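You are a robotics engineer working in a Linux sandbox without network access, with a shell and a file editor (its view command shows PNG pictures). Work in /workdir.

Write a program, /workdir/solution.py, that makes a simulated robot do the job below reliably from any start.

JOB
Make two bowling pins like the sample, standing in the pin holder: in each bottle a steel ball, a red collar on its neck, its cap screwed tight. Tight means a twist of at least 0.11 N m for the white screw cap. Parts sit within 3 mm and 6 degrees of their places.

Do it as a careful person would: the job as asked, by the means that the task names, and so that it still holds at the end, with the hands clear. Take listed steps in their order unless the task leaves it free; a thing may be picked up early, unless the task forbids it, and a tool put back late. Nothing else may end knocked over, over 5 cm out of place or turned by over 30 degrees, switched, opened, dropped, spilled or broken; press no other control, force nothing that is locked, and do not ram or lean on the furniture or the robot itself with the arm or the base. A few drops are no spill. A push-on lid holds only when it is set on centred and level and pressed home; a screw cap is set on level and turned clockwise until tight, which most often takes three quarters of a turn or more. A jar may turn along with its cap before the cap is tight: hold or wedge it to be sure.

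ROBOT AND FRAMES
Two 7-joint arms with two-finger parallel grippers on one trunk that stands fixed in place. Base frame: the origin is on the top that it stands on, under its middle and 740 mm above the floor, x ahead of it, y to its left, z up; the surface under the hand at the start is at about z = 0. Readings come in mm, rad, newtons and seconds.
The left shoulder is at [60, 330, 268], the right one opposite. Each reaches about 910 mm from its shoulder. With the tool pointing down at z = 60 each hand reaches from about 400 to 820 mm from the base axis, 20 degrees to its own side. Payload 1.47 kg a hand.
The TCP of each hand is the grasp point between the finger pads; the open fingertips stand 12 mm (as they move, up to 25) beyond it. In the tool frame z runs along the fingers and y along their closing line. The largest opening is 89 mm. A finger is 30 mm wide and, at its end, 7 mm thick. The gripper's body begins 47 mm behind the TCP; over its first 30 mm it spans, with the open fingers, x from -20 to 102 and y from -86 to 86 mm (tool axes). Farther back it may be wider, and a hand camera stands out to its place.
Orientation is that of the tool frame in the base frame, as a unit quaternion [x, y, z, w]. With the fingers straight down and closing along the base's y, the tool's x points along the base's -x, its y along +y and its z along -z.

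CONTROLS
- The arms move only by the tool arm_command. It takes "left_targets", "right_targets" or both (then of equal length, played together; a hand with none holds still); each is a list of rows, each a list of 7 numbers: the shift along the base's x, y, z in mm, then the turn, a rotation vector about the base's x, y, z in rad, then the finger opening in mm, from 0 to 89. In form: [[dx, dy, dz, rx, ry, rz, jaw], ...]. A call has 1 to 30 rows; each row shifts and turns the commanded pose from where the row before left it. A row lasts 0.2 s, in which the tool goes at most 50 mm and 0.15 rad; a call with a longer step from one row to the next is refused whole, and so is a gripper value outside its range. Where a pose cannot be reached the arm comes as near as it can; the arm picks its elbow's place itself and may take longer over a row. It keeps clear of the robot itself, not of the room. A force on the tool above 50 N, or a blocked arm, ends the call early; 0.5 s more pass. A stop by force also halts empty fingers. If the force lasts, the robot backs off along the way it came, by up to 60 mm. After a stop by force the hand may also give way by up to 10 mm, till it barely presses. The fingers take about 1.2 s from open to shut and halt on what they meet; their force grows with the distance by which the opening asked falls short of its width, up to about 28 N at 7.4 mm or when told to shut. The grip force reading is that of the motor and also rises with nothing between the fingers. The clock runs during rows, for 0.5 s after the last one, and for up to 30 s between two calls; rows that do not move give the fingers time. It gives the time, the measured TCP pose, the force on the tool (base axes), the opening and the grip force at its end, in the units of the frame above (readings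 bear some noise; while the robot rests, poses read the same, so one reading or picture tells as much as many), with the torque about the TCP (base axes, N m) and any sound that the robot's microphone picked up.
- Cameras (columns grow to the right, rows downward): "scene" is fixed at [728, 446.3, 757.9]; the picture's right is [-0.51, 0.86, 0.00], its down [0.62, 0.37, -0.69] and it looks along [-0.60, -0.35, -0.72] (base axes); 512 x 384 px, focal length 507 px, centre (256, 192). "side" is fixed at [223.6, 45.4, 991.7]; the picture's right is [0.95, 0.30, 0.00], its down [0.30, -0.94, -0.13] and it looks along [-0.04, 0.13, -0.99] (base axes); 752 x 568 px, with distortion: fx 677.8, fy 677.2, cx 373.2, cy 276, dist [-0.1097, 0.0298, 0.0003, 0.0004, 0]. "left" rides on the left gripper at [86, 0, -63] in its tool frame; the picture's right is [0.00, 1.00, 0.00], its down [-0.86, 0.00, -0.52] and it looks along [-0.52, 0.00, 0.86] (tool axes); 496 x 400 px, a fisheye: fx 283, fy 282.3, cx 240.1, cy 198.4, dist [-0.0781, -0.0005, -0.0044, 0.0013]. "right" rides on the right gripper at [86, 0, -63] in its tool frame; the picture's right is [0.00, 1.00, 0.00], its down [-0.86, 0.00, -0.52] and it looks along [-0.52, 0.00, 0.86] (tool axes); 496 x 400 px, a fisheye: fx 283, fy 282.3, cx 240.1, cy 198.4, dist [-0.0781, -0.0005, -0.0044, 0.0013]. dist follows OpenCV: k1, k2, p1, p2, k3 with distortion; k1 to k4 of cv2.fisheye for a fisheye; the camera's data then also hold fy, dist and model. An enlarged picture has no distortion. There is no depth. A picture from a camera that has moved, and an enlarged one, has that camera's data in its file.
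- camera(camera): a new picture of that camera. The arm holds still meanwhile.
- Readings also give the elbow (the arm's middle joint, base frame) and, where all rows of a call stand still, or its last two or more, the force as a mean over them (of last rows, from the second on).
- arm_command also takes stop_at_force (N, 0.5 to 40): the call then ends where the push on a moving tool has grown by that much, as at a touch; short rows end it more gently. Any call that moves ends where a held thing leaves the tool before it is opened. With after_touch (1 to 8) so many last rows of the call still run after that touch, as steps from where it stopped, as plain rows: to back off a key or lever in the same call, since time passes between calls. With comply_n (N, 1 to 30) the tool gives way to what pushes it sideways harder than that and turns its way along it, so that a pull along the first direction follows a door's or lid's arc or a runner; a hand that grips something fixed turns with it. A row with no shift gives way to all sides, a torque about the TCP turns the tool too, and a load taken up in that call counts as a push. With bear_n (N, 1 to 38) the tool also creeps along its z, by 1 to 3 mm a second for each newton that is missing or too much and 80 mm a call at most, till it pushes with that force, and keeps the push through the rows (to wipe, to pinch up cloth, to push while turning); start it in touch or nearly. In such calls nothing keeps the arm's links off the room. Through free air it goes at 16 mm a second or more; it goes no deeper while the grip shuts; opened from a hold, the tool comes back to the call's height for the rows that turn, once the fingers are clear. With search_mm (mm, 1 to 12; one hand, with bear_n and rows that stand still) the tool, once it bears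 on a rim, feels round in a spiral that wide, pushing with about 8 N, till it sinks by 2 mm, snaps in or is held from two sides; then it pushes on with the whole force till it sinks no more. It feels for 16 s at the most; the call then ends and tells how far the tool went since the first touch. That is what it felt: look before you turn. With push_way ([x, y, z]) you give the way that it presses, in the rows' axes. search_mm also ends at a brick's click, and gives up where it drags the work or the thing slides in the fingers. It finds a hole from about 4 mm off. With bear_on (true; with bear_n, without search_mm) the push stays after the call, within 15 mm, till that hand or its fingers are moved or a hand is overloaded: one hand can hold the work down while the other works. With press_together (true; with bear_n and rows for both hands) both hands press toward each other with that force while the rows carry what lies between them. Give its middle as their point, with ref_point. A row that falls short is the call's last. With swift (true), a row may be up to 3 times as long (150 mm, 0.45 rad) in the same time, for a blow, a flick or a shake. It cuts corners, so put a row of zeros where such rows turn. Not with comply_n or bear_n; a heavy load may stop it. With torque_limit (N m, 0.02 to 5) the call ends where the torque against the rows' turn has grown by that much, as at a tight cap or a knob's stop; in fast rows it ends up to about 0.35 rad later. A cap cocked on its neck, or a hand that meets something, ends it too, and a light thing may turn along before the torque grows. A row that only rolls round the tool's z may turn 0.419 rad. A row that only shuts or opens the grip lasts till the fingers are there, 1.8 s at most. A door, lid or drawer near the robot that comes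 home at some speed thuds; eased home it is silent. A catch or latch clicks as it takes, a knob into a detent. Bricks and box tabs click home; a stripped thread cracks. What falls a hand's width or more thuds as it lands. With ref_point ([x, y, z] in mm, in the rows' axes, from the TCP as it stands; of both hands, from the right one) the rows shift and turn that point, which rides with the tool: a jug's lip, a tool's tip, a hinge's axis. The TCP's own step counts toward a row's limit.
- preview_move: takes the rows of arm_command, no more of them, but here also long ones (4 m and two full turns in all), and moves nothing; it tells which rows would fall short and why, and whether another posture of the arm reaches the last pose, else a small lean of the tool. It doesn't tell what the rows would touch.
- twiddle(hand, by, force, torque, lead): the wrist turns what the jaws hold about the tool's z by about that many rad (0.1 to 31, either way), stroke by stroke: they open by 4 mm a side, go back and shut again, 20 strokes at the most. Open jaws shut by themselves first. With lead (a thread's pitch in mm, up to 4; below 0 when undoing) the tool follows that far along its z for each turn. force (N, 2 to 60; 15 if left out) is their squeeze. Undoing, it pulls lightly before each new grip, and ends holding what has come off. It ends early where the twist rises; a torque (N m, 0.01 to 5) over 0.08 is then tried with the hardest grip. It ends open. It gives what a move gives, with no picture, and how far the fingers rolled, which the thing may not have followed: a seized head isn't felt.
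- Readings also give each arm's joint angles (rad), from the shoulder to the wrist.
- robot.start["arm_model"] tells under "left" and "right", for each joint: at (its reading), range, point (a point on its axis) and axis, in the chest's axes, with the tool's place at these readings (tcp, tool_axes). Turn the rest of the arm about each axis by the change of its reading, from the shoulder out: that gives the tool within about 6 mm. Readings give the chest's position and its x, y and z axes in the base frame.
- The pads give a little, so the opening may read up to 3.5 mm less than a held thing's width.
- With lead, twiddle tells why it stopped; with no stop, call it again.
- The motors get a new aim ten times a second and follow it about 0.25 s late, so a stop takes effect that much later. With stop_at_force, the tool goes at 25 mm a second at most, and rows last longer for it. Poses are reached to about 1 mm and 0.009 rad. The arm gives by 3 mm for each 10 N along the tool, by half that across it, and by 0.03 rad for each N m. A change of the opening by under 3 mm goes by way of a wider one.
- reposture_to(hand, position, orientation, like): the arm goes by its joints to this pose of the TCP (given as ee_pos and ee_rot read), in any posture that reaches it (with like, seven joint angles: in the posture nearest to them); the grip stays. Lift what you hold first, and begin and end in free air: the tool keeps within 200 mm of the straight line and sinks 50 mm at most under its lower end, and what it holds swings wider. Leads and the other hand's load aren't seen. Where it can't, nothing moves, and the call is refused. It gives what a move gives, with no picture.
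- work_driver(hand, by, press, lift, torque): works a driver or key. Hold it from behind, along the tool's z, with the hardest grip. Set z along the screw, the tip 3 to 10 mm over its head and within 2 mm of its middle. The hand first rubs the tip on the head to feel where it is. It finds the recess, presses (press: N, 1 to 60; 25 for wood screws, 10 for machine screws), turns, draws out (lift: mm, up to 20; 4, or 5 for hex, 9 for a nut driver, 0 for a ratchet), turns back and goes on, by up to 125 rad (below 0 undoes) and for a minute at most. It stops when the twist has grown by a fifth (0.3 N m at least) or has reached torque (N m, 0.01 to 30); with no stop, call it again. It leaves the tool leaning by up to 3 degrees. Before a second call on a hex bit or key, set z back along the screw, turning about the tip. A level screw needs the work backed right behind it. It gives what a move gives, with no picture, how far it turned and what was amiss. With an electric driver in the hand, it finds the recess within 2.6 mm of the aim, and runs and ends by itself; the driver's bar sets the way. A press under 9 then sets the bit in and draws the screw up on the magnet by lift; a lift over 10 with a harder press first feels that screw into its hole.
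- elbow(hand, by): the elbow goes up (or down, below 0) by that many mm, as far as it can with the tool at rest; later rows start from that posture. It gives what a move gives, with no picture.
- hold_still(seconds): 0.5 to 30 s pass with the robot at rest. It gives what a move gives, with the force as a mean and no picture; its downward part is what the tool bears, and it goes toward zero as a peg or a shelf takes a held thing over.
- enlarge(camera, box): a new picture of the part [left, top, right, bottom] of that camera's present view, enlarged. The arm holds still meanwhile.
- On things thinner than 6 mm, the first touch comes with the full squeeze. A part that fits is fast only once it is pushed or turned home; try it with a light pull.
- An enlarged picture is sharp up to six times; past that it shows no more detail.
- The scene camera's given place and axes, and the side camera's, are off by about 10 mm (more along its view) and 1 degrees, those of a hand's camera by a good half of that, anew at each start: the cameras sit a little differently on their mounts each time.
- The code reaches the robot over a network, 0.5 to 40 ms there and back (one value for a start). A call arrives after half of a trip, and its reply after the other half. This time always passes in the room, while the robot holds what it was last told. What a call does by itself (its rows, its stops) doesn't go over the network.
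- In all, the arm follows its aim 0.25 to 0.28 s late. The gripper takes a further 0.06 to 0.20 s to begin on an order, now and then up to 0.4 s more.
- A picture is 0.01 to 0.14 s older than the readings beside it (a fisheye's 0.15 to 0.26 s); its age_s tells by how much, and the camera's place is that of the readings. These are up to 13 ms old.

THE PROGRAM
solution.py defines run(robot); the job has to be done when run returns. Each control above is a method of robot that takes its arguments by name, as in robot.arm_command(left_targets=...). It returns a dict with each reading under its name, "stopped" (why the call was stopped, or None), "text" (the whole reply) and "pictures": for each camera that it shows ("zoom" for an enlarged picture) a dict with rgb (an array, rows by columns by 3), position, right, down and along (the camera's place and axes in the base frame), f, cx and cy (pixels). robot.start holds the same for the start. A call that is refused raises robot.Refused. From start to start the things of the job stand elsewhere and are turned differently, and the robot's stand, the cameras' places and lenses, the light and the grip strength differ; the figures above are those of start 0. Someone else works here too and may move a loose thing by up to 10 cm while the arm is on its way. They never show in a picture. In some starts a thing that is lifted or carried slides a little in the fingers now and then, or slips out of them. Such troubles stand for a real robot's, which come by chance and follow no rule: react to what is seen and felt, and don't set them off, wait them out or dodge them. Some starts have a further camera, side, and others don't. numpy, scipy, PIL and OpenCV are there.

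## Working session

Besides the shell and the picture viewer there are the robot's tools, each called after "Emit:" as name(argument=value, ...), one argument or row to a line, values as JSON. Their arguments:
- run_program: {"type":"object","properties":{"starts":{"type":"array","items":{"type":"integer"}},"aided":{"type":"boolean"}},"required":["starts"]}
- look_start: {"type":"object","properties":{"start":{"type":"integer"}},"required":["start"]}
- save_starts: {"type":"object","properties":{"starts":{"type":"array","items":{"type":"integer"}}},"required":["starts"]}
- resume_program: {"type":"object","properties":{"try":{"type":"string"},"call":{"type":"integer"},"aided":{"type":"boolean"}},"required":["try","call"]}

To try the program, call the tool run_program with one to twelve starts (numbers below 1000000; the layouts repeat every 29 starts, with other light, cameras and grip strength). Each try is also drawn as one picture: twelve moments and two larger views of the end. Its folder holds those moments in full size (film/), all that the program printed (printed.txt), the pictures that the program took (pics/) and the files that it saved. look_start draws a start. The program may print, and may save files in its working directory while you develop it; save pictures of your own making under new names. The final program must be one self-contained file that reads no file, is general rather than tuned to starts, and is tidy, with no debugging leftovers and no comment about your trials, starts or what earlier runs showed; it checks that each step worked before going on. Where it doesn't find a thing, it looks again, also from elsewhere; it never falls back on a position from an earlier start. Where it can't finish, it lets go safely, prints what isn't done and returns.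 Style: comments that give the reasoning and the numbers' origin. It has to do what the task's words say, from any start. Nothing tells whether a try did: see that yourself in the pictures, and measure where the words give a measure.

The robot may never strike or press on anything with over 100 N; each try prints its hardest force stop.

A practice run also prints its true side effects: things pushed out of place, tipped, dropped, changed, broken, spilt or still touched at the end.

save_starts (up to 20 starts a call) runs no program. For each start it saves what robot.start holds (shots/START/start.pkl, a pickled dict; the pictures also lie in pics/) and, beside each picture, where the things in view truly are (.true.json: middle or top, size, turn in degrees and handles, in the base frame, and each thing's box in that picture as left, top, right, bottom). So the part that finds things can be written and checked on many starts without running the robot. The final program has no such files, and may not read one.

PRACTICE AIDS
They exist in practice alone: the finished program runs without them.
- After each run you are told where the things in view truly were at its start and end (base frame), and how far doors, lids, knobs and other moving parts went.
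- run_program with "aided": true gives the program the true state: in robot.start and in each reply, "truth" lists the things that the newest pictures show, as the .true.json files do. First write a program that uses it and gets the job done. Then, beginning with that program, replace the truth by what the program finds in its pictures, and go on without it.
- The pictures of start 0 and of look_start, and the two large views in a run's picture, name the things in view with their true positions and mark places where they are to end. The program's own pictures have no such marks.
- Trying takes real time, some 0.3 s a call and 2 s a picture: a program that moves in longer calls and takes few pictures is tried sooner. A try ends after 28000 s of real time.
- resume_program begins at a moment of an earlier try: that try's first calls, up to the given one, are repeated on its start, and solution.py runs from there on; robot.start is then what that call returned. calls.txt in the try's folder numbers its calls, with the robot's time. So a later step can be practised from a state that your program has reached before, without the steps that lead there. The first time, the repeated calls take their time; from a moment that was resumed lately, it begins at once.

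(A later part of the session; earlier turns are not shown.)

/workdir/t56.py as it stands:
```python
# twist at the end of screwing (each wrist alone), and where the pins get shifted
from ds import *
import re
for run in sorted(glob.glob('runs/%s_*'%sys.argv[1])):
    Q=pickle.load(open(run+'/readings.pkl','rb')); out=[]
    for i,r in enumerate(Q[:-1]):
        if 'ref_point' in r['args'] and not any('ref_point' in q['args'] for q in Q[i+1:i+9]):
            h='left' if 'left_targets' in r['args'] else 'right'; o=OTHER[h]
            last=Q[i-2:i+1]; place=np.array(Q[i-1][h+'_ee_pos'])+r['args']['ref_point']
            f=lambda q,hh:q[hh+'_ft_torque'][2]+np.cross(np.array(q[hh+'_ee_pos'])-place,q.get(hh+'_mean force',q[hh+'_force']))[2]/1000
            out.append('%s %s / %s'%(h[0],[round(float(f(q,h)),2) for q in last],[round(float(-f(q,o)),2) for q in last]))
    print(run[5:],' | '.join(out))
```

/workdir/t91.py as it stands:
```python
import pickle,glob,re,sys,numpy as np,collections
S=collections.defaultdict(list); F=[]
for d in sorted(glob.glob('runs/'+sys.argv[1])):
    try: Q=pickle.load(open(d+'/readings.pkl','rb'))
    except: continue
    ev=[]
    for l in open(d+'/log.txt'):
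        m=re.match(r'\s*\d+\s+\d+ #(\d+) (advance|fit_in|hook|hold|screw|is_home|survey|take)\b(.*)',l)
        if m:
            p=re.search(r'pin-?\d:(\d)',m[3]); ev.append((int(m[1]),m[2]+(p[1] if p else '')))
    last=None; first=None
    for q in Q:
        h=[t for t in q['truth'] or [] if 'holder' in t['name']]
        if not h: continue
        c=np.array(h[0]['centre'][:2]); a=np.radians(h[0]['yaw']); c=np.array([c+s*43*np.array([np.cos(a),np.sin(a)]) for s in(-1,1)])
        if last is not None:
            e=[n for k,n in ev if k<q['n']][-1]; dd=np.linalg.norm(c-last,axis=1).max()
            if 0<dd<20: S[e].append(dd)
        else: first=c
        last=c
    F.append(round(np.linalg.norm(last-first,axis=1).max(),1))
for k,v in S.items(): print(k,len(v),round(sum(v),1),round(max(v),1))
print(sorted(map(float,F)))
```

Emit:
run_program(
  starts=[145000,145001,145002,145003,145005,145006,145007,145008,145009,145010,145011,145014],
  aided=true,
)

```text
start 145000: the program ran to its end; ended at 504 s after 318 calls; force stops 0; side effects: none; picture: runs/084_start145000/film.png
truly, at the start (base frame, mm): empty white bottle middle [165.0, 276.0, 56.0], turned 17.0 degrees; steel ball middle [282.0, 435.0, 8.0], turned 57.0 degrees; red collar middle [421.0, 133.0, 9.0], turned -120.0 degrees; empty white bottle middle [149.0, 149.0, 56.0], turned 64.0 degrees; steel ball middle [317.0, 404.0, 14.0], turned -59.0 degrees; red collar middle [400.0, 259.0, 11.0], turned 12.0 degrees; white screw cap middle [298.0, 42.0, 16.0], turned -175.0 degrees; white screw cap middle [348.0, -55.0, 16.0], turned -148.0 degrees; pin work board middle [310.0, 160.0, 73.0], turned 90.0 degrees; pin holder middle [270.0, 160.0, 15.0], turned 90.0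 degrees; red t-shirt middle [348.0, 580.0, 22.0]; green long-sleeved shirt middle [319.0, -251.0, 26.0]; folded t-shirt middle [89.0, 550.0, 31.0], turned 91.0 degrees; folded t-shirt middle [90.0, 558.0, 10.0], turned 89.0 degrees
truly, at the end (base frame, mm): empty white bottle middle [270.0, 204.0, 68.0], turned 11.0 degrees; steel ball middle [270.0, 204.0, 24.0], turned -2.0 degrees; red collar middle [271.0, 117.0, 101.0], turned -153.0 degrees; empty white bottle middle [271.0, 118.0, 68.0], turned 57.0 degrees; steel ball middle [271.0, 118.0, 24.0], turned -166.0 degrees; red collar middle [270.0, 204.0, 101.0], turned 16.0 degrees; white screw cap middle [270.0, 204.0, 118.0], turned 30.0 degrees; white screw cap middle [271.0, 118.0, 118.0], turned 51.0 degrees; red t-shirt middle [348.0, 580.0, 22.0]; green long-sleeved shirt middle [319.0, -251.0, 26.0]; folded t-shirt middle [89.0, 550.0, 31.0], turned 91.0 degrees; folded t-shirt middle [90.0, 558.0, 10.0], turned 89.0 degrees
Both pins are made.

start 145001: the program ran to its end; ended at 519 s after 331 calls; force stops 0; side effects: none; picture: runs/084_start145001/film.png
truly, at the start (base frame, mm): empty white bottle middle [167.0, 115.0, 56.0], turned -161.0 degrees; steel ball middle [390.0, 22.0, 14.0], turned -156.0 degrees; red collar middle [453.0, 98.0, 5.0], turned -51.0 degrees; empty white bottle middle [461.0, 233.0, 56.0], turned 148.0 degrees; steel ball middle [171.0, -7.0, 8.0], turned -75.0 degrees; red collar middle [359.0, 171.0, 11.0], turned -148.0 degrees; white screw cap middle [206.0, 297.0, 15.0], turned -84.0 degrees; white screw cap middle [408.0, 352.0, 16.0], turned -45.0 degrees; red t-shirt middle [348.0, 580.0, 22.0]; pin work board middle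 [310.0, 160.0, 73.0], turned 90.0 degrees; pin holder middle [270.0, 160.0, 15.0], turned 90.0 degrees; folded t-shirt middle [89.0, 550.0, 31.0], turned 91.0 degrees; folded t-shirt middle [90.0, 558.0, 10.0], turned 89.0 degrees; green long-sleeved shirt middle [319.0, -251.0, 26.0]
truly, at the end (base frame, mm): empty white bottle middle [272.0, 117.0, 68.0], turned -145.0 degrees; steel ball middle [272.0, 203.0, 24.0], turned -141.0 degrees; red collar middle [272.0, 118.0, 101.0], turned -38.0 degrees; empty white bottle middle [272.0, 203.0, 68.0], turned 142.0 degrees; steel ball middle [272.0, 117.0, 24.0], turned -49.0 degrees; red collar middle [272.0, 202.0, 101.0], turned -135.0 degrees; white screw cap middle [272.0, 117.0, 118.0], turned 163.0 degrees; white screw cap middle [272.0, 203.0, 118.0], turned 118.0 degrees; red t-shirt middle [348.0, 580.0, 22.0]; green long-sleeved shirt middle [319.0, -251.0, 26.0]; folded t-shirt middle [89.0, 550.0, 31.0], turned 91.0 degrees; folded t-shirt middle [90.0, 558.0, 10.0], turned 89.0 degrees
Both pins are made.

start 145002: the program ran to its end; ended at 590 s after 360 calls; force stops 0; side effects: none; picture: runs/084_start145002/film.png
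truly, at the start (base frame, mm): empty white bottle middle [453.0, 65.0, 56.0], turned -126.0 degrees; steel ball middle [340.0, 349.0, 14.0], turned 63.0 degrees; red collar middle [454.0, 195.0, 5.0], turned 43.0 degrees; empty white bottle middle [479.0, 144.0, 19.0], turned 88.0 degrees; steel ball middle [271.0, 504.0, 8.0], turned -69.0 degrees; red collar middle [453.0, 316.0, 5.0], turned 167.0 degrees; white screw cap middle [168.0, -16.0, 10.0], turned 125.0 degrees; white screw cap middle [313.0, -28.0, 16.0], turned -54.0 degrees; pin work board middle [310.0, 160.0, 73.0], turned 90.0 degrees; pin holder middle [270.0, 160.0, 15.0], turned 90.0 degrees; red t-shirt middle [348.0, 580.0, 22.0]; green long-sleeved shirt middle [319.0, -251.0, 26.0]; folded t-shirt middle [89.0, 550.0, 31.0], turned 91.0 degrees; folded t-shirt middle [89.0, 558.0, 10.0], turned 89.0 degrees
truly, at the end (base frame, mm): empty white bottle middle [272.0, 119.0, 68.0], turned -76.0 degrees; steel ball middle [272.0, 119.0, 24.0], turned 17.0 degrees; red collar middle [273.0, 119.0, 101.0], turned 79.0 degrees; empty white bottle middle [270.0, 203.0, 68.0], turned -50.0 degrees; steel ball middle [270.0, 203.0, 24.0], turned -92.0 degrees; red collar middle [270.0, 202.0, 101.0], turned 43.0 degrees; white screw cap middle [270.0, 203.0, 118.0], turned -56.0 degrees; white screw cap middle [272.0, 119.0, 118.0], turned 107.0 degrees; red t-shirt middle [348.0, 580.0, 22.0]; green long-sleeved shirt middle [319.0, -251.0, 26.0]; folded t-shirt middle [89.0, 550.0, 31.0], turned 91.0 degrees; folded t-shirt middle [89.0, 558.0, 10.0], turned 89.0 degrees
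Setback: the collar slipped out of the left hand
Both pins are made.

start 145003: the program ran to its end; ended at 505 s after 330 calls; force stops 0; side effects: none; picture: runs/084_start145003/film.png
truly, at the start (base frame, mm): empty white bottle middle [403.0, 145.0, 56.0], turned -33.0 degrees; steel ball middle [275.0, 322.0, 24.0], turned 157.0 degrees; red collar middle [265.0, 310.0, 11.0], turned 90.0 degrees; empty white bottle middle [416.0, 241.0, 56.0], turned -29.0 degrees; steel ball middle [319.0, 102.0, 14.0], turned 108.0 degrees; red collar middle [362.0, 328.0, 10.0], turned 77.0 degrees; white screw cap middle [325.0, 10.0, 16.0], turned -15.0 degrees; white screw cap middle [96.0, 141.0, 10.0], turned 164.0 degrees; red t-shirt middle [298.0, 530.0, 22.0]; pin work board middle [260.0, 110.0, 73.0], turned 90.0 degrees; pin holder middle [220.0, 110.0, 15.0], turned 90.0 degrees; green long-sleeved shirt middle [269.0, -301.0, 26.0]
truly, at the end (base frame, mm): empty white bottle middle [219.0, 67.0, 68.0], turned -52.0 degrees; steel ball middle [219.0, 154.0, 24.0], turned -37.0 degrees; red collar middle [218.0, 67.0, 101.0], turned 90.0 degrees; empty white bottle middle [219.0, 154.0, 68.0], turned -66.0 degrees; steel ball middle [219.0, 67.0, 24.0], turned 172.0 degrees; red collar middle [219.0, 154.0, 101.0], turned 97.0 degrees; white screw cap middle [219.0, 67.0, 118.0], turned 173.0 degrees; white screw cap middle [219.0, 154.0, 118.0], turned -39.0 degrees; red t-shirt middle [298.0, 530.0, 22.0]; green long-sleeved shirt middle [269.0, -301.0, 26.0]
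Both pins are made.

start 145005: the program ran to its end; ended at 484 s after 319 calls; force stops 0; side effects: none; picture: runs/084_start145005/film.png
truly, at the start (base frame, mm): empty white bottle middle [115.0, -15.0, 56.0], turned 172.0 degrees; steel ball middle [426.0, 150.0, 8.0], turned 86.0 degrees; red collar middle [387.0, 196.0, 11.0], turned -71.0 degrees; empty white bottle middle [281.0, 38.0, 62.0], turned 103.0 degrees; steel ball middle [238.0, 388.0, 14.0], turned 85.0 degrees; red collar middle [143.0, 205.0, 5.0], turned 58.0 degrees; white screw cap middle [408.0, -45.0, 16.0], turned -158.0 degrees; white screw cap middle [452.0, 200.0, 10.0], turned 84.0 degrees; red t-shirt middle [348.0, 580.0, 22.0]; pin work board middle [310.0, 160.0, 73.0], turned 90.0 degrees; pin holder middle [270.0, 160.0, 15.0], turned 90.0 degrees; folded t-shirt middle [89.0, 550.0, 31.0], turned 91.0 degrees; green long-sleeved shirt middle [319.0, -251.0, 26.0]; folded t-shirt middle [89.0, 558.0, 10.0], turned 89.0 degrees
truly, at the end (base frame, mm): empty white bottle middle [270.0, 117.0, 68.0], turned 164.0 degrees; steel ball middle [270.0, 117.0, 24.0], turned 33.0 degrees; red collar middle [270.0, 117.0, 101.0], turned -89.0 degrees; empty white bottle middle [270.0, 203.0, 68.0], turned 115.0 degrees; steel ball middle [270.0, 203.0, 24.0], turned 91.0 degrees; red collar middle [271.0, 203.0, 101.0], turned 55.0 degrees; white screw cap middle [270.0, 117.0, 118.0], turned 29.0 degrees; white screw cap middle [270.0, 203.0, 118.0], turned -59.0 degrees; red t-shirt middle [348.0, 580.0, 22.0]; green long-sleeved shirt middle [319.0, -251.0, 26.0]; folded t-shirt middle [89.0, 550.0, 31.0], turned 91.0 degrees; folded t-shirt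 middle [89.0, 558.0, 10.0], turned 89.0 degrees
Both pins are made.

start 145006: the program ran to its end; ended at 520 s after 338 calls; force stops 0; side effects: none; picture: runs/084_start145006/film.png
truly, at the start (base frame, mm): empty white bottle middle [252.0, -44.0, 62.0], turned 141.0 degrees; steel ball middle [296.0, 133.0, 14.0], turned 142.0 degrees; red collar middle [374.0, 256.0, 8.0], turned -143.0 degrees; empty white bottle middle [335.0, 38.0, 62.0], turned 155.0 degrees; steel ball middle [114.0, 13.0, 8.0], turned -159.0 degrees; red collar middle [87.0, 60.0, 5.0], turned 4.0 degrees; white screw cap middle [409.0, 155.0, 10.0], turned -32.0 degrees; white screw cap middle [303.0, 364.0, 15.0], turned -130.0 degrees; red t-shirt middle [298.0, 530.0, 22.0]; pin work board middle [260.0, 110.0, 73.0], turned 90.0 degrees; pin holder middle [220.0, 110.0, 15.0], turned 90.0 degrees; green long-sleeved shirt middle [269.0, -301.0, 26.0]
truly, at the end (base frame, mm): empty white bottle middle [220.0, 70.0, 68.0], turned -163.0 degrees; steel ball middle [223.0, 155.0, 24.0], turned 164.0 degrees; red collar middle [223.0, 155.0, 101.0], turned -115.0 degrees; empty white bottle middle [223.0, 155.0, 68.0], turned -178.0 degrees; steel ball middle [220.0, 70.0, 24.0], turned -124.0 degrees; red collar middle [220.0, 71.0, 101.0], turned -6.0 degrees; white screw cap middle [220.0, 70.0, 118.0], turned 152.0 degrees; white screw cap middle [223.0, 155.0, 118.0], turned 177.0 degrees; red t-shirt middle [298.0, 530.0, 22.0]; green long-sleeved shirt middle [269.0, -301.0, 26.0]
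Both pins are made.

start 145007: the program ran to its end; ended at 531 s after 340 calls; force stops 0; side effects: none; picture: runs/084_start145007/film.png
truly, at the start (base frame, mm): empty white bottle middle [105.0, 143.0, 56.0], turned 3.0 degrees; steel ball middle [192.0, 359.0, 8.0], turned 106.0 degrees; red collar middle [336.0, 398.0, 11.0], turned 154.0 degrees; empty white bottle middle [345.0, -36.0, 62.0], turned 102.0 degrees; steel ball middle [184.0, 210.0, 8.0], turned -168.0 degrees; red collar middle [403.0, 260.0, 11.0], turned -58.0 degrees; white screw cap middle [394.0, 387.0, 16.0], turned 4.0 degrees; white screw cap middle [448.0, -10.0, 10.0], turned -2.0 degrees; pin work board middle [310.0, 160.0, 73.0], turned 90.0 degrees; pin holder middle [270.0, 160.0, 15.0], turned 90.0 degrees; red t-shirt middle [348.0, 580.0, 22.0]; green long-sleeved shirt middle [319.0, -251.0, 26.0]
truly, at the end (base frame, mm): empty white bottle middle [270.0, 204.0, 68.0], turned -26.0 degrees; steel ball middle [270.0, 204.0, 24.0], turned 128.0 degrees; red collar middle [269.0, 204.0, 101.0], turned 123.0 degrees; empty white bottle middle [272.0, 118.0, 68.0], turned 124.0 degrees; steel ball middle [272.0, 118.0, 24.0], turned 175.0 degrees; red collar middle [271.0, 117.0, 101.0], turned -62.0 degrees; white screw cap middle [270.0, 204.0, 118.0], turned 140.0 degrees; white screw cap middle [272.0, 118.0, 118.0], turned -171.0 degrees; red t-shirt middle [348.0, 580.0, 22.0]; green long-sleeved shirt middle [319.0, -251.0, 26.0]; folded t-shirt middle [89.0, 550.0, 31.0], turned 91.0 degrees; folded t-shirt middle [90.0, 558.0, 10.0], turned 89.0 degrees
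Both pins are made.

start 145008: the program ran to its end; ended at 526 s after 327 calls; force stops 0; side effects: none; picture: runs/084_start145008/film.png
truly, at the start (base frame, mm): empty white bottle middle [471.0, 98.0, 19.0], turned 97.0 degrees; steel ball middle [147.0, 167.0, 8.0], turned -159.0 degrees; red collar middle [447.0, 133.0, 5.0], turned 109.0 degrees; empty white bottle middle [324.0, -22.0, 62.0], turned -174.0 degrees; steel ball middle [296.0, 378.0, 14.0], turned 177.0 degrees; red collar middle [400.0, 262.0, 11.0], turned 152.0 degrees; white screw cap middle [289.0, 429.0, 10.0], turned 113.0 degrees; white screw cap middle [132.0, 191.0, 10.0], turned -112.0 degrees; red t-shirt middle [348.0, 580.0, 22.0]; pin work board middle [310.0, 160.0, 73.0], turned 90.0 degrees; pin holder middle [270.0, 160.0, 15.0], turned 90.0 degrees; folded t-shirt middle [89.0, 550.0, 31.0], turned 91.0 degrees; folded t-shirt middle [89.0, 558.0, 10.0], turned 89.0 degrees; green long-sleeved shirt middle [319.0, -251.0, 26.0]
truly, at the end (base frame, mm): empty white bottle middle [271.0, 205.0, 68.0], turned -57.0 degrees; steel ball middle [270.0, 117.0, 24.0], turned -158.0 degrees; red collar middle [270.0, 117.0, 101.0], turned 109.0 degrees; empty white bottle middle [270.0, 117.0, 68.0], turned -167.0 degrees; steel ball middle [271.0, 205.0, 24.0], turned 6.0 degrees; red collar middle [271.0, 205.0, 101.0], turned 156.0 degrees; white screw cap middle [271.0, 205.0, 118.0], turned -103.0 degrees; white screw cap middle [270.0, 117.0, 118.0], turned 51.0 degrees; red t-shirt middle [348.0, 580.0, 22.0]; green long-sleeved shirt middle [319.0, -251.0, 26.0]; folded t-shirt middle [89.0, 550.0, 31.0], turned 91.0 degrees; folded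 t-shirt middle [89.0, 558.0, 10.0], turned 89.0 degrees
Both pins are made.

start 145009: the program ran to its end; ended at 523 s after 331 calls; force stops 0; side effects: none; picture: runs/084_start145009/film.png
truly, at the start (base frame, mm): empty white bottle middle [417.0, 217.0, 56.0], turned 63.0 degrees; steel ball middle [126.0, 29.0, 8.0], turned -29.0 degrees; red collar middle [363.0, 137.0, 10.0], turned -146.0 degrees; empty white bottle middle [101.0, 173.0, 56.0], turned 66.0 degrees; steel ball middle [273.0, -39.0, 14.0], turned -163.0 degrees; red collar middle [355.0, 367.0, 11.0], turned 130.0 degrees; white screw cap middle [355.0, -49.0, 16.0], turned -5.0 degrees; white screw cap middle [283.0, 43.0, 16.0], turned 148.0 degrees; pin work board middle [260.0, 160.0, 73.0], turned 90.0 degrees; pin holder middle [220.0, 160.0, 15.0], turned 90.0 degrees; green long-sleeved shirt middle [269.0, -251.0, 26.0]; red t-shirt middle [298.0, 580.0, 22.0]
truly, at the end (base frame, mm): empty white bottle middle [221.0, 204.0, 68.0], turned 106.0 degrees; steel ball middle [221.0, 204.0, 24.0], turned -43.0 degrees; red collar middle [218.0, 117.0, 101.0], turned -114.0 degrees; empty white bottle middle [219.0, 117.0, 68.0], turned 55.0 degrees; steel ball middle [219.0, 117.0, 24.0], turned -151.0 degrees; red collar middle [222.0, 204.0, 101.0], turned 57.0 degrees; white screw cap middle [219.0, 117.0, 118.0], turned -178.0 degrees; white screw cap middle [221.0, 204.0, 118.0], turned -7.0 degrees; red t-shirt middle [298.0, 580.0, 22.0]; green long-sleeved shirt middle [269.0, -251.0, 26.0]
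Both pins are made.

start 145010: the program ran to its end; ended at 538 s after 340 calls; force stops 0; side effects: none; picture: runs/084_start145010/film.png
truly, at the start (base frame, mm): empty white bottle middle [363.0, 123.0, 62.0], turned -108.0 degrees; steel ball middle [287.0, 403.0, 14.0], turned -167.0 degrees; red collar middle [466.0, 295.0, 5.0], turned -169.0 degrees; empty white bottle middle [431.0, 53.0, 56.0], turned 81.0 degrees; steel ball middle [349.0, 284.0, 26.0], turned -65.0 degrees; red collar middle [139.0, 135.0, 5.0], turned -175.0 degrees; white screw cap middle [229.0, 371.0, 16.0], turned 18.0 degrees; white screw cap middle [414.0, 192.0, 15.0], turned 70.0 degrees; red t-shirt middle [348.0, 580.0, 22.0]; pin work board middle [310.0, 160.0, 73.0], turned 90.0 degrees; pin holder middle [270.0, 160.0, 15.0], turned 90.0 degrees; green long-sleeved shirt middle [319.0, -251.0, 26.0]; folded t-shirt middle [89.0, 550.0, 31.0], turned 91.0 degrees; folded t-shirt middle [90.0, 558.0, 10.0], turned 89.0 degrees
truly, at the end (base frame, mm): empty white bottle middle [270.0, 204.0, 68.0], turned -77.0 degrees; steel ball middle [270.0, 204.0, 24.0], turned 154.0 degrees; red collar middle [269.0, 204.0, 101.0], turned 170.0 degrees; empty white bottle middle [272.0, 118.0, 68.0], turned 128.0 degrees; steel ball middle [272.0, 118.0, 24.0], turned -160.0 degrees; red collar middle [273.0, 118.0, 101.0], turned -177.0 degrees; white screw cap middle [270.0, 204.0, 118.0], turned -153.0 degrees; white screw cap middle [272.0, 118.0, 118.0], turned -129.0 degrees; red t-shirt middle [348.0, 580.0, 22.0]; green long-sleeved shirt middle [319.0, -251.0, 26.0]; folded t-shirt middle [89.0, 550.0, 31.0], turned 91.0 degrees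; folded t-shirt middle [90.0, 558.0, 10.0], turned 89.0 degrees
Both pins are made.

start 145011: the program ran to its end; ended at 614 s after 371 calls; force stops 0; side effects: none; picture: runs/084_start145011/film.png
truly, at the start (base frame, mm): empty white bottle middle [297.0, 453.0, 62.0], turned -17.0 degrees; steel ball middle [152.0, 372.0, 8.0], turned 150.0 degrees; red collar middle [343.0, 231.0, 11.0], turned 118.0 degrees; empty white bottle middle [407.0, 147.0, 56.0], turned -24.0 degrees; steel ball middle [112.0, 215.0, 8.0], turned -26.0 degrees; red collar middle [386.0, 412.0, 5.0], turned 20.0 degrees; white screw cap middle [372.0, 56.0, 13.0], turned -56.0 degrees; white screw cap middle [421.0, 319.0, 10.0], turned -44.0 degrees; red t-shirt middle [298.0, 680.0, 22.0]; green long-sleeved shirt middle [269.0, -151.0, 26.0]; pin work board middle [260.0, 260.0, 73.0], turned 90.0 degrees; pin holder middle [220.0, 260.0, 15.0], turned 90.0 degrees; folded t-shirt middle [39.0, 650.0, 31.0], turned 91.0 degrees
truly, at the end (base frame, mm): empty white bottle middle [219.0, 303.0, 68.0], turned -76.0 degrees; steel ball middle [219.0, 303.0, 24.0], turned -174.0 degrees; red collar middle [221.0, 217.0, 101.0], turned 153.0 degrees; empty white bottle middle [221.0, 217.0, 68.0], turned 22.0 degrees; steel ball middle [221.0, 217.0, 24.0], turned -20.0 degrees; red collar middle [219.0, 304.0, 101.0], turned -75.0 degrees; white screw cap middle [221.0, 217.0, 118.0], turned -159.0 degrees; white screw cap middle [219.0, 303.0, 118.0], turned 115.0 degrees; red t-shirt middle [298.0, 680.0, 22.0]; green long-sleeved shirt middle [269.0, -151.0, 26.0]
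Setback: the right hand did not get hold of the cap
Both pins are made.

start 145014: the program ran to its end; ended at 681 s after 432 calls; force stops 0; side effects: none; picture: runs/084_start145014/film.png
truly, at the start (base frame, mm): empty white bottle middle [374.0, 332.0, 62.0], turned -148.0 degrees; steel ball middle [159.0, 452.0, 8.0], turned -56.0 degrees; red collar middle [275.0, 536.0, 5.0], turned -40.0 degrees; empty white bottle middle [135.0, 155.0, 56.0], turned -85.0 degrees; steel ball middle [165.0, 497.0, 8.0], turned -79.0 degrees; red collar middle [449.0, 358.0, 5.0], turned -78.0 degrees; white screw cap middle [400.0, 187.0, 16.0], turned -103.0 degrees; white screw cap middle [399.0, 249.0, 16.0], turned -141.0 degrees; folded t-shirt middle [89.0, 650.0, 31.0], turned 91.0 degrees; folded t-shirt middle [89.0, 658.0, 10.0], turned 89.0 degrees; pin work board middle [310.0, 260.0, 73.0], turned 90.0 degrees; green long-sleeved shirt middle [319.0, -151.0, 26.0]; pin holder middle [270.0, 260.0, 15.0], turned 90.0 degrees; red t-shirt middle [348.0, 680.0, 22.0]
truly, at the end (base frame, mm): empty white bottle middle [270.0, 305.0, 68.0], turned -170.0 degrees; steel ball middle [270.0, 218.0, 24.0], turned -147.0 degrees; red collar middle [269.0, 305.0, 101.0], turned -177.0 degrees; empty white bottle middle [270.0, 218.0, 68.0], turned -38.0 degrees; steel ball middle [270.0, 305.0, 24.0], turned -130.0 degrees; red collar middle [271.0, 218.0, 101.0], turned -103.0 degrees; white screw cap middle [270.0, 218.0, 118.0], turned 115.0 degrees; white screw cap middle [270.0, 305.0, 118.0], turned 46.0 degrees; red t-shirt middle [348.0, 680.0, 22.0]; green long-sleeved shirt middle [319.0, -151.0, 26.0]; folded t-shirt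 middle [89.0, 650.0, 31.0], turned 91.0 degrees; folded t-shirt middle [89.0, 658.0, 10.0], turned 89.0 degrees
Setback: the bottle is no longer where it was seen
Setback: the holder is no longer where it was seen
Both pins are made.
```

```bash
cd /workdir && cat > near.sh <<'EOF'
for f in runs/$1_*/log.txt; do awk -v f=$f '/ #[0-9]+ [a-z]/{ctx=$4" "$5} /out of reach/&&ctx!~/clear_away/{s=$0; sub(/.*\(row [0-9]*: /,"",s); print substr(f,6,16),$3,ctx,$5,$6,s} /PREVIEW|REFUSED/{print substr(f,6,16),$0}' $f; done | cut -c1-140
python3 t91.py "$1_*" | tail -1; python3 t56.py $1 | cut -c1-200
EOF
bash near.sh 084
```

```text
084_start145002/   93   96 #57    REFUSED reposture_to it found no way there; nothing moved [-0.6  0.6  0.9  2.   0.1  2.  -2.6] from [0.3 0
084_start145008/   98   93 #58    REFUSED reposture_to it found no way there; nothing moved [-0.6  0.6  0.9  2.   0.1  2.  -2.6] from [0.4 0
084_start145011/ #109 take left l 5 the arm would meet the robot's body; short by 3.0 mm and 0.0 rad)"]
084_start145011/  139  171 #112    REFUSED reposture_to it found no way there; nothing moved [-0.6 -0.4  0.   2.6  0.3  1.6 -2.8] from [-1.8
084_start145014/   13   19 #14    REFUSED reposture_to it found no way there; nothing moved [-1.1 -0.9  0.4  2.6  0.1  1.2  0.7] from [-2.6 
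[1.0, 1.0, 1.0, 1.0, 1.3, 1.3, 1.8, 1.8, 2.0, 2.1, 2.2, 3.9]
084_start145000 l [0.14, 0.16, 0.16] / [0.13, 0.17, 0.19] | r [0.12, 0.17, 0.16] / [0.16, 0.17, 0.2]
084_start145001 l [0.14, 0.19, 0.17] / [0.17, 0.19, 0.16] | l [0.14, 0.18, 0.18] / [0.14, 0.19, 0.18]
084_start145002 l [0.13, 0.2, 0.18] / [0.12, 0.15, 0.17] | r [0.13, 0.16, 0.19] / [0.17, 0.18, 0.23]
084_start145003 l [0.1, 0.15, 0.18] / [0.13, 0.16, 0.21] | l [0.14, 0.15, 0.21] / [0.14, 0.17, 0.18]
084_start145005 l [0.16, 0.15, 0.18] / [0.12, 0.14, 0.16] | l [0.13, 0.14, 0.18] / [0.12, 0.2, 0.18]
084_start145006 l [0.11, 0.14, 0.17] / [0.13, 0.17, 0.2] | l [0.14, 0.2, 0.2] / [0.14, 0.15, 0.21]
084_start145007 l [0.11, 0.14, 0.16] / [0.13, 0.18, 0.19] | r [0.15, 0.18, 0.18] / [0.12, 0.15, 0.15]
084_start145008 l [0.13, 0.15, 0.19] / [0.14, 0.18, 0.19] | r [0.13, 0.18, 0.19] / [0.12, 0.14, 0.18]
084_start145009 r [0.15, 0.15, 0.18] / [0.11, 0.17, 0.19] | r [0.16, 0.15, 0.14] / [0.16, 0.15, 0.17]
084_start145010 l [0.15, 0.18, 0.19] / [0.19, 0.12, 0.19] | r [0.16, 0.15, 0.16] / [0.14, 0.12, 0.18]
084_start145011 l [0.18, 0.15, 0.19] / [0.13, 0.16, 0.19] | r [0.16, 0.16, 0.19] / [0.15, 0.17, 0.17]
084_start145014 r [0.18, 0.16, 0.18] / [0.13, 0.19, 0.16] | r [0.16, 0.12, 0.2] / [0.12, 0.17, 0.22]
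```

```bash
cd /workdir && ls && grep -n -B14 -A3 SETBACK runs/084_start145014/log.txt | cut -c1-190 | head -90
```

```text
__pycache__
build.py
calib.pkl
dev.py
devpatch.py
diag2.py
diag3.py
diag_head.py
domes.pkl
dry.py
dryall.sh
ds.py
dv.py
ed.py
exp1.py
exp_foot.py
expo.py
fake.py
k0.py
kin.py
lg.sh
lib.py
map.pkl
mont.py
near.sh
pics
pr.sh
pv.py
rs.py
runs
shim.py
shots
show.py
solution.py
solution_050.py
solution_053.py
solution_078.py
src
src_053
start0
stuck.txt
sv.py
svc.pkl
sw.py
swc
swc_old
t1.py
t10.py
t11.py
t12.py
t13.py
t14.py
t15.py
t16.py
t17.py
t18.py
t19.py
t2.py
t20.py
t21.py
t22.py
t23.py
t24.py
t25.py
t26.py
t27.py
t28.py
t29.py
t3.py
t30.py
t31.py
t32.py
t33.py
t34.py
t35.py
t36.py
t37.py
t38.py
t39.py
t4.py
t40.py
t41.py
t42.py
t43.py
t44.py
t45.py
t46.py
t47.py
t48.py
t49.py
t5.py
t50.py
t51.py
t52.py
t53.py
t54.py
t55.py
t56.py
t57.py
t58.py
t59.py
t6.py
t60.py
t61.py
t62.py
t63.py
t64.py
t65.py
t66.py
t67.py
t68.py
t69.py
t7.py
t70.py
t71.py
t72.py
t73.py
t74.py
t75.py
t76.py
t77.py
t78.py
t79.py
t8.py
t80.py
t81.py
t82.py
t83.py
t84.py
t9.py
t90.py
t91.py
t92.py
t93.py
t94.py
t95.py
t96.py
t97.py
tilts.pkl
tr.py
tw.py
v
vz.py
238- 131  146 #97    fit locate<holds_ball v20 bottle 0.13/242 [270.2 222.8  71.6] moved [ 2.5 -1.4  3.6] tilt 0.0 ('true', [240.0, 205.0, 51.0], 65)
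239- 131  146 #97    fit locate<holds_ball v20 bottle 0.12/242 [268.7 222.2  71.7] moved [3.5 2.3 3.7] tilt 0.0 ('true', [240.0, 205.0, 51.0], 65)
240- 131  146 #97    fit locate<holds_ball v20 bottle 0.07/256 [270.3 215.5  73.1] moved [ 2.6 -0.1  5.1] tilt 0.0 ('true', [240.0, 205.0, 51.0], 65)
241- 131  146 #97    fit locate<holds_ball v20 bottle 0.14/242 [272.6 216.7  73.8] moved [-0.1  1.2  5.8] tilt 0.0 ('true', [240.0, 205.0, 51.0], 65)
242- 131  146 #97    fit locate<holds_ball v20 bottle 0.18/218 [280.  219.3  65.6] moved [-0.1 -0.6 -2.4] tilt 0.0 ('true', [240.0, 205.0, 51.0], 65)
243- 131  146 #97    fit locate<holds_ball v20 bottle 0.18/214 [277.  225.8  68.1] moved [-1.3  0.   0.1] tilt 0.0 ('true', [240.0, 205.0, 51.0], 65)
244- 132  146 #97    fit locate<holds_ball v20 bottle 0.10/220 [274.7 225.5  78.2] moved [ 1.4 -3.9 10.2] tilt 0.0 ('true', [240.0, 205.0, 51.0], 65)
245- 132  146 #97    fit locate<holds_ball v20 bottle 0.05/194 [265.5 230.9  76.7] moved [-1.6  1.5  8.7] tilt 0.0 ('true', [240.0, 205.0, 51.0], 65)
246- 132  146 #97    fit locate<holds_ball v20 bottle 0.01/188 [262.6 226.   68. ] moved [0.6 0.2 0. ] tilt 0.0 ('true', [240.0, 205.0, 51.0], 65)
247- 132  146 #97    fit locate<holds_ball v20 bottle 0.09/213 [260.5 218.2  80. ] moved [ 0.3 -1.7 12. ] tilt 0.0 ('true', [240.0, 205.0, 51.0], 65)
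248- 132  146 #97    fit locate<holds_ball v20 bottle 0.14/226 [259.1 214.5  51.8] moved [ -3.    0.5 -16.2] tilt 0.0 ('true', [240.0, 205.0, 51.0], 65)
249- 132  146 #97    fit locate<holds_ball v20 bottle 0.07/185 [268.6 212.2  98.9] moved [ 1.5  1.8 30.9] tilt 0.0 ('true', [240.0, 205.0, 51.0], 65)
250- 132  146 #97    fit locate<holds_ball v20 bottle 0.06/187 [271.3 213.  103.2] moved [-1.9  2.6 35.2] tilt 0.0 ('true', [240.0, 205.0, 51.0], 65)
251- 132  146 #97    fit locate<holds_ball v20 bottle 0.08/216 [277.9 216.2  93. ] moved [-0.4  2.2 25. ] tilt 0.0 ('true', [240.0, 205.0, 51.0], 65)
252: 132  146 #97 SETBACK in is_home the bottle is no longer where it was seen
253: 132  146 #97 SETBACK in advance the bottle is no longer where it was seen
254- 132  146 #97 clear_away
255- 134  151 #98       rep l 0  [423.2, 636.9, 286.1] F [0.0, -0.3, -0.4] Tz 0.01 -0.01 w 29.7 q7 -2.552  
256- 134  151 #98 survey 1
--
288- 175  205 #133    fit locate<aim v32 holder 0.93/14 [272.2 264.2   1.5] moved [4.6 0.  1.5] tilt 0.0 ('true', [270.0, 260.0, 15.0], 0)
289- 175  205 #133    fit locate<aim v32 holder 0.00/26 [265.1 259.8   0. ] moved [0. 0. 0.] tilt 0.0 ('true', [270.0, 260.0, 15.0], 0)
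290- 175  205 #133    fit locate<aim v32 holder 0.87/15 [272.2 255.5   1.5] moved [4.6 0.  1.5] tilt 0.0 ('true', [270.0, 260.0, 15.0], 0)
291- 175  205 #133    fit locate<aim v32 holder 0.87/15 [272.2 255.5   1.5] moved [-0.4 -0.   1.5] tilt 0.0 ('true', [270.0, 260.0, 15.0], 0)
292- 175  205 #133    fit locate<aim v32 holder 0.00/14 [280.1 259.8   0. ] moved [0. 0. 0.] tilt 0.0 ('true', [270.0, 260.0, 15.0], 0)
293- 175  205 #133    fit locate<aim v32 holder 0.00/11 [278.2 265.7   0. ] moved [0. 0. 0.] tilt 0.0 ('true', [270.0, 260.0, 15.0], 0)
294- 175  205 #133    fit locate<aim v32 holder 1.00/10 [272.2 269.4   1.5] moved [-1.  -0.   1.5] tilt 0.0 ('true', [270.0, 260.0, 15.0], 0)
295- 175  205 #133    fit locate<aim v32 holder 1.00/10 [272.2 269.4   1.5] moved [5.2 0.  1.5] tilt 0.0 ('true', [270.0, 260.0, 15.0], 0)
296- 175  205 #133    fit locate<aim v32 holder 0.04/27 [262.  261.9   0.4] moved [ 0.  -3.8  0.4] tilt 0.0 ('true', [270.0, 260.0, 15.0], 0)
297- 175  205 #133    fit locate<aim v32 holder 0.04/27 [260.1 259.7   0. ] moved [ 0.  -0.1  0. ] tilt 0.0 ('true', [270.0, 260.0, 15.0], 0)
298- 175  205 #133    fit locate<aim v32 holder 0.00/27 [262. 254.   0.] moved [0. 0. 0.] tilt 0.0 ('true', [270.0, 260.0, 15.0], 0)
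299- 175  205 #133    fit locate<aim v32 holder 0.92/13 [272.2 250.3   1.5] moved [5.2 0.  1.5] tilt 0.0 ('true', [270.0, 260.0, 15.0], 0)
300- 175  205 #133    fit locate<aim v32 holder 0.92/13 [272.2 250.3   1.5] moved [-0.9 -0.   1.5] tilt 0.0 ('true', [270.0, 260.0, 15.0], 0)
301- 175  205 #133    fit locate<aim v32 holder 0.00/12 [278.2 254.    0. ] moved [0. 0. 0.] tilt 0.0 ('true', [270.0, 260.0, 15.0], 0)
302: 175  205 #133 SETBACK in fit_in the holder is no longer where it was seen
303: 175  205 #133 SETBACK in advance the holder is no longer where it was seen
304- 175  205 #133 clear_away
305- 177  209 #134       arm r 13 {'stop_at_force': 15} [278.9, 217.4, 177.2] F [-0.3, 0.1, -0.7] Tz 0.0 0.04 w 40.0 q7 -2.211  
306- 177  209 #134 set_aside right 
```

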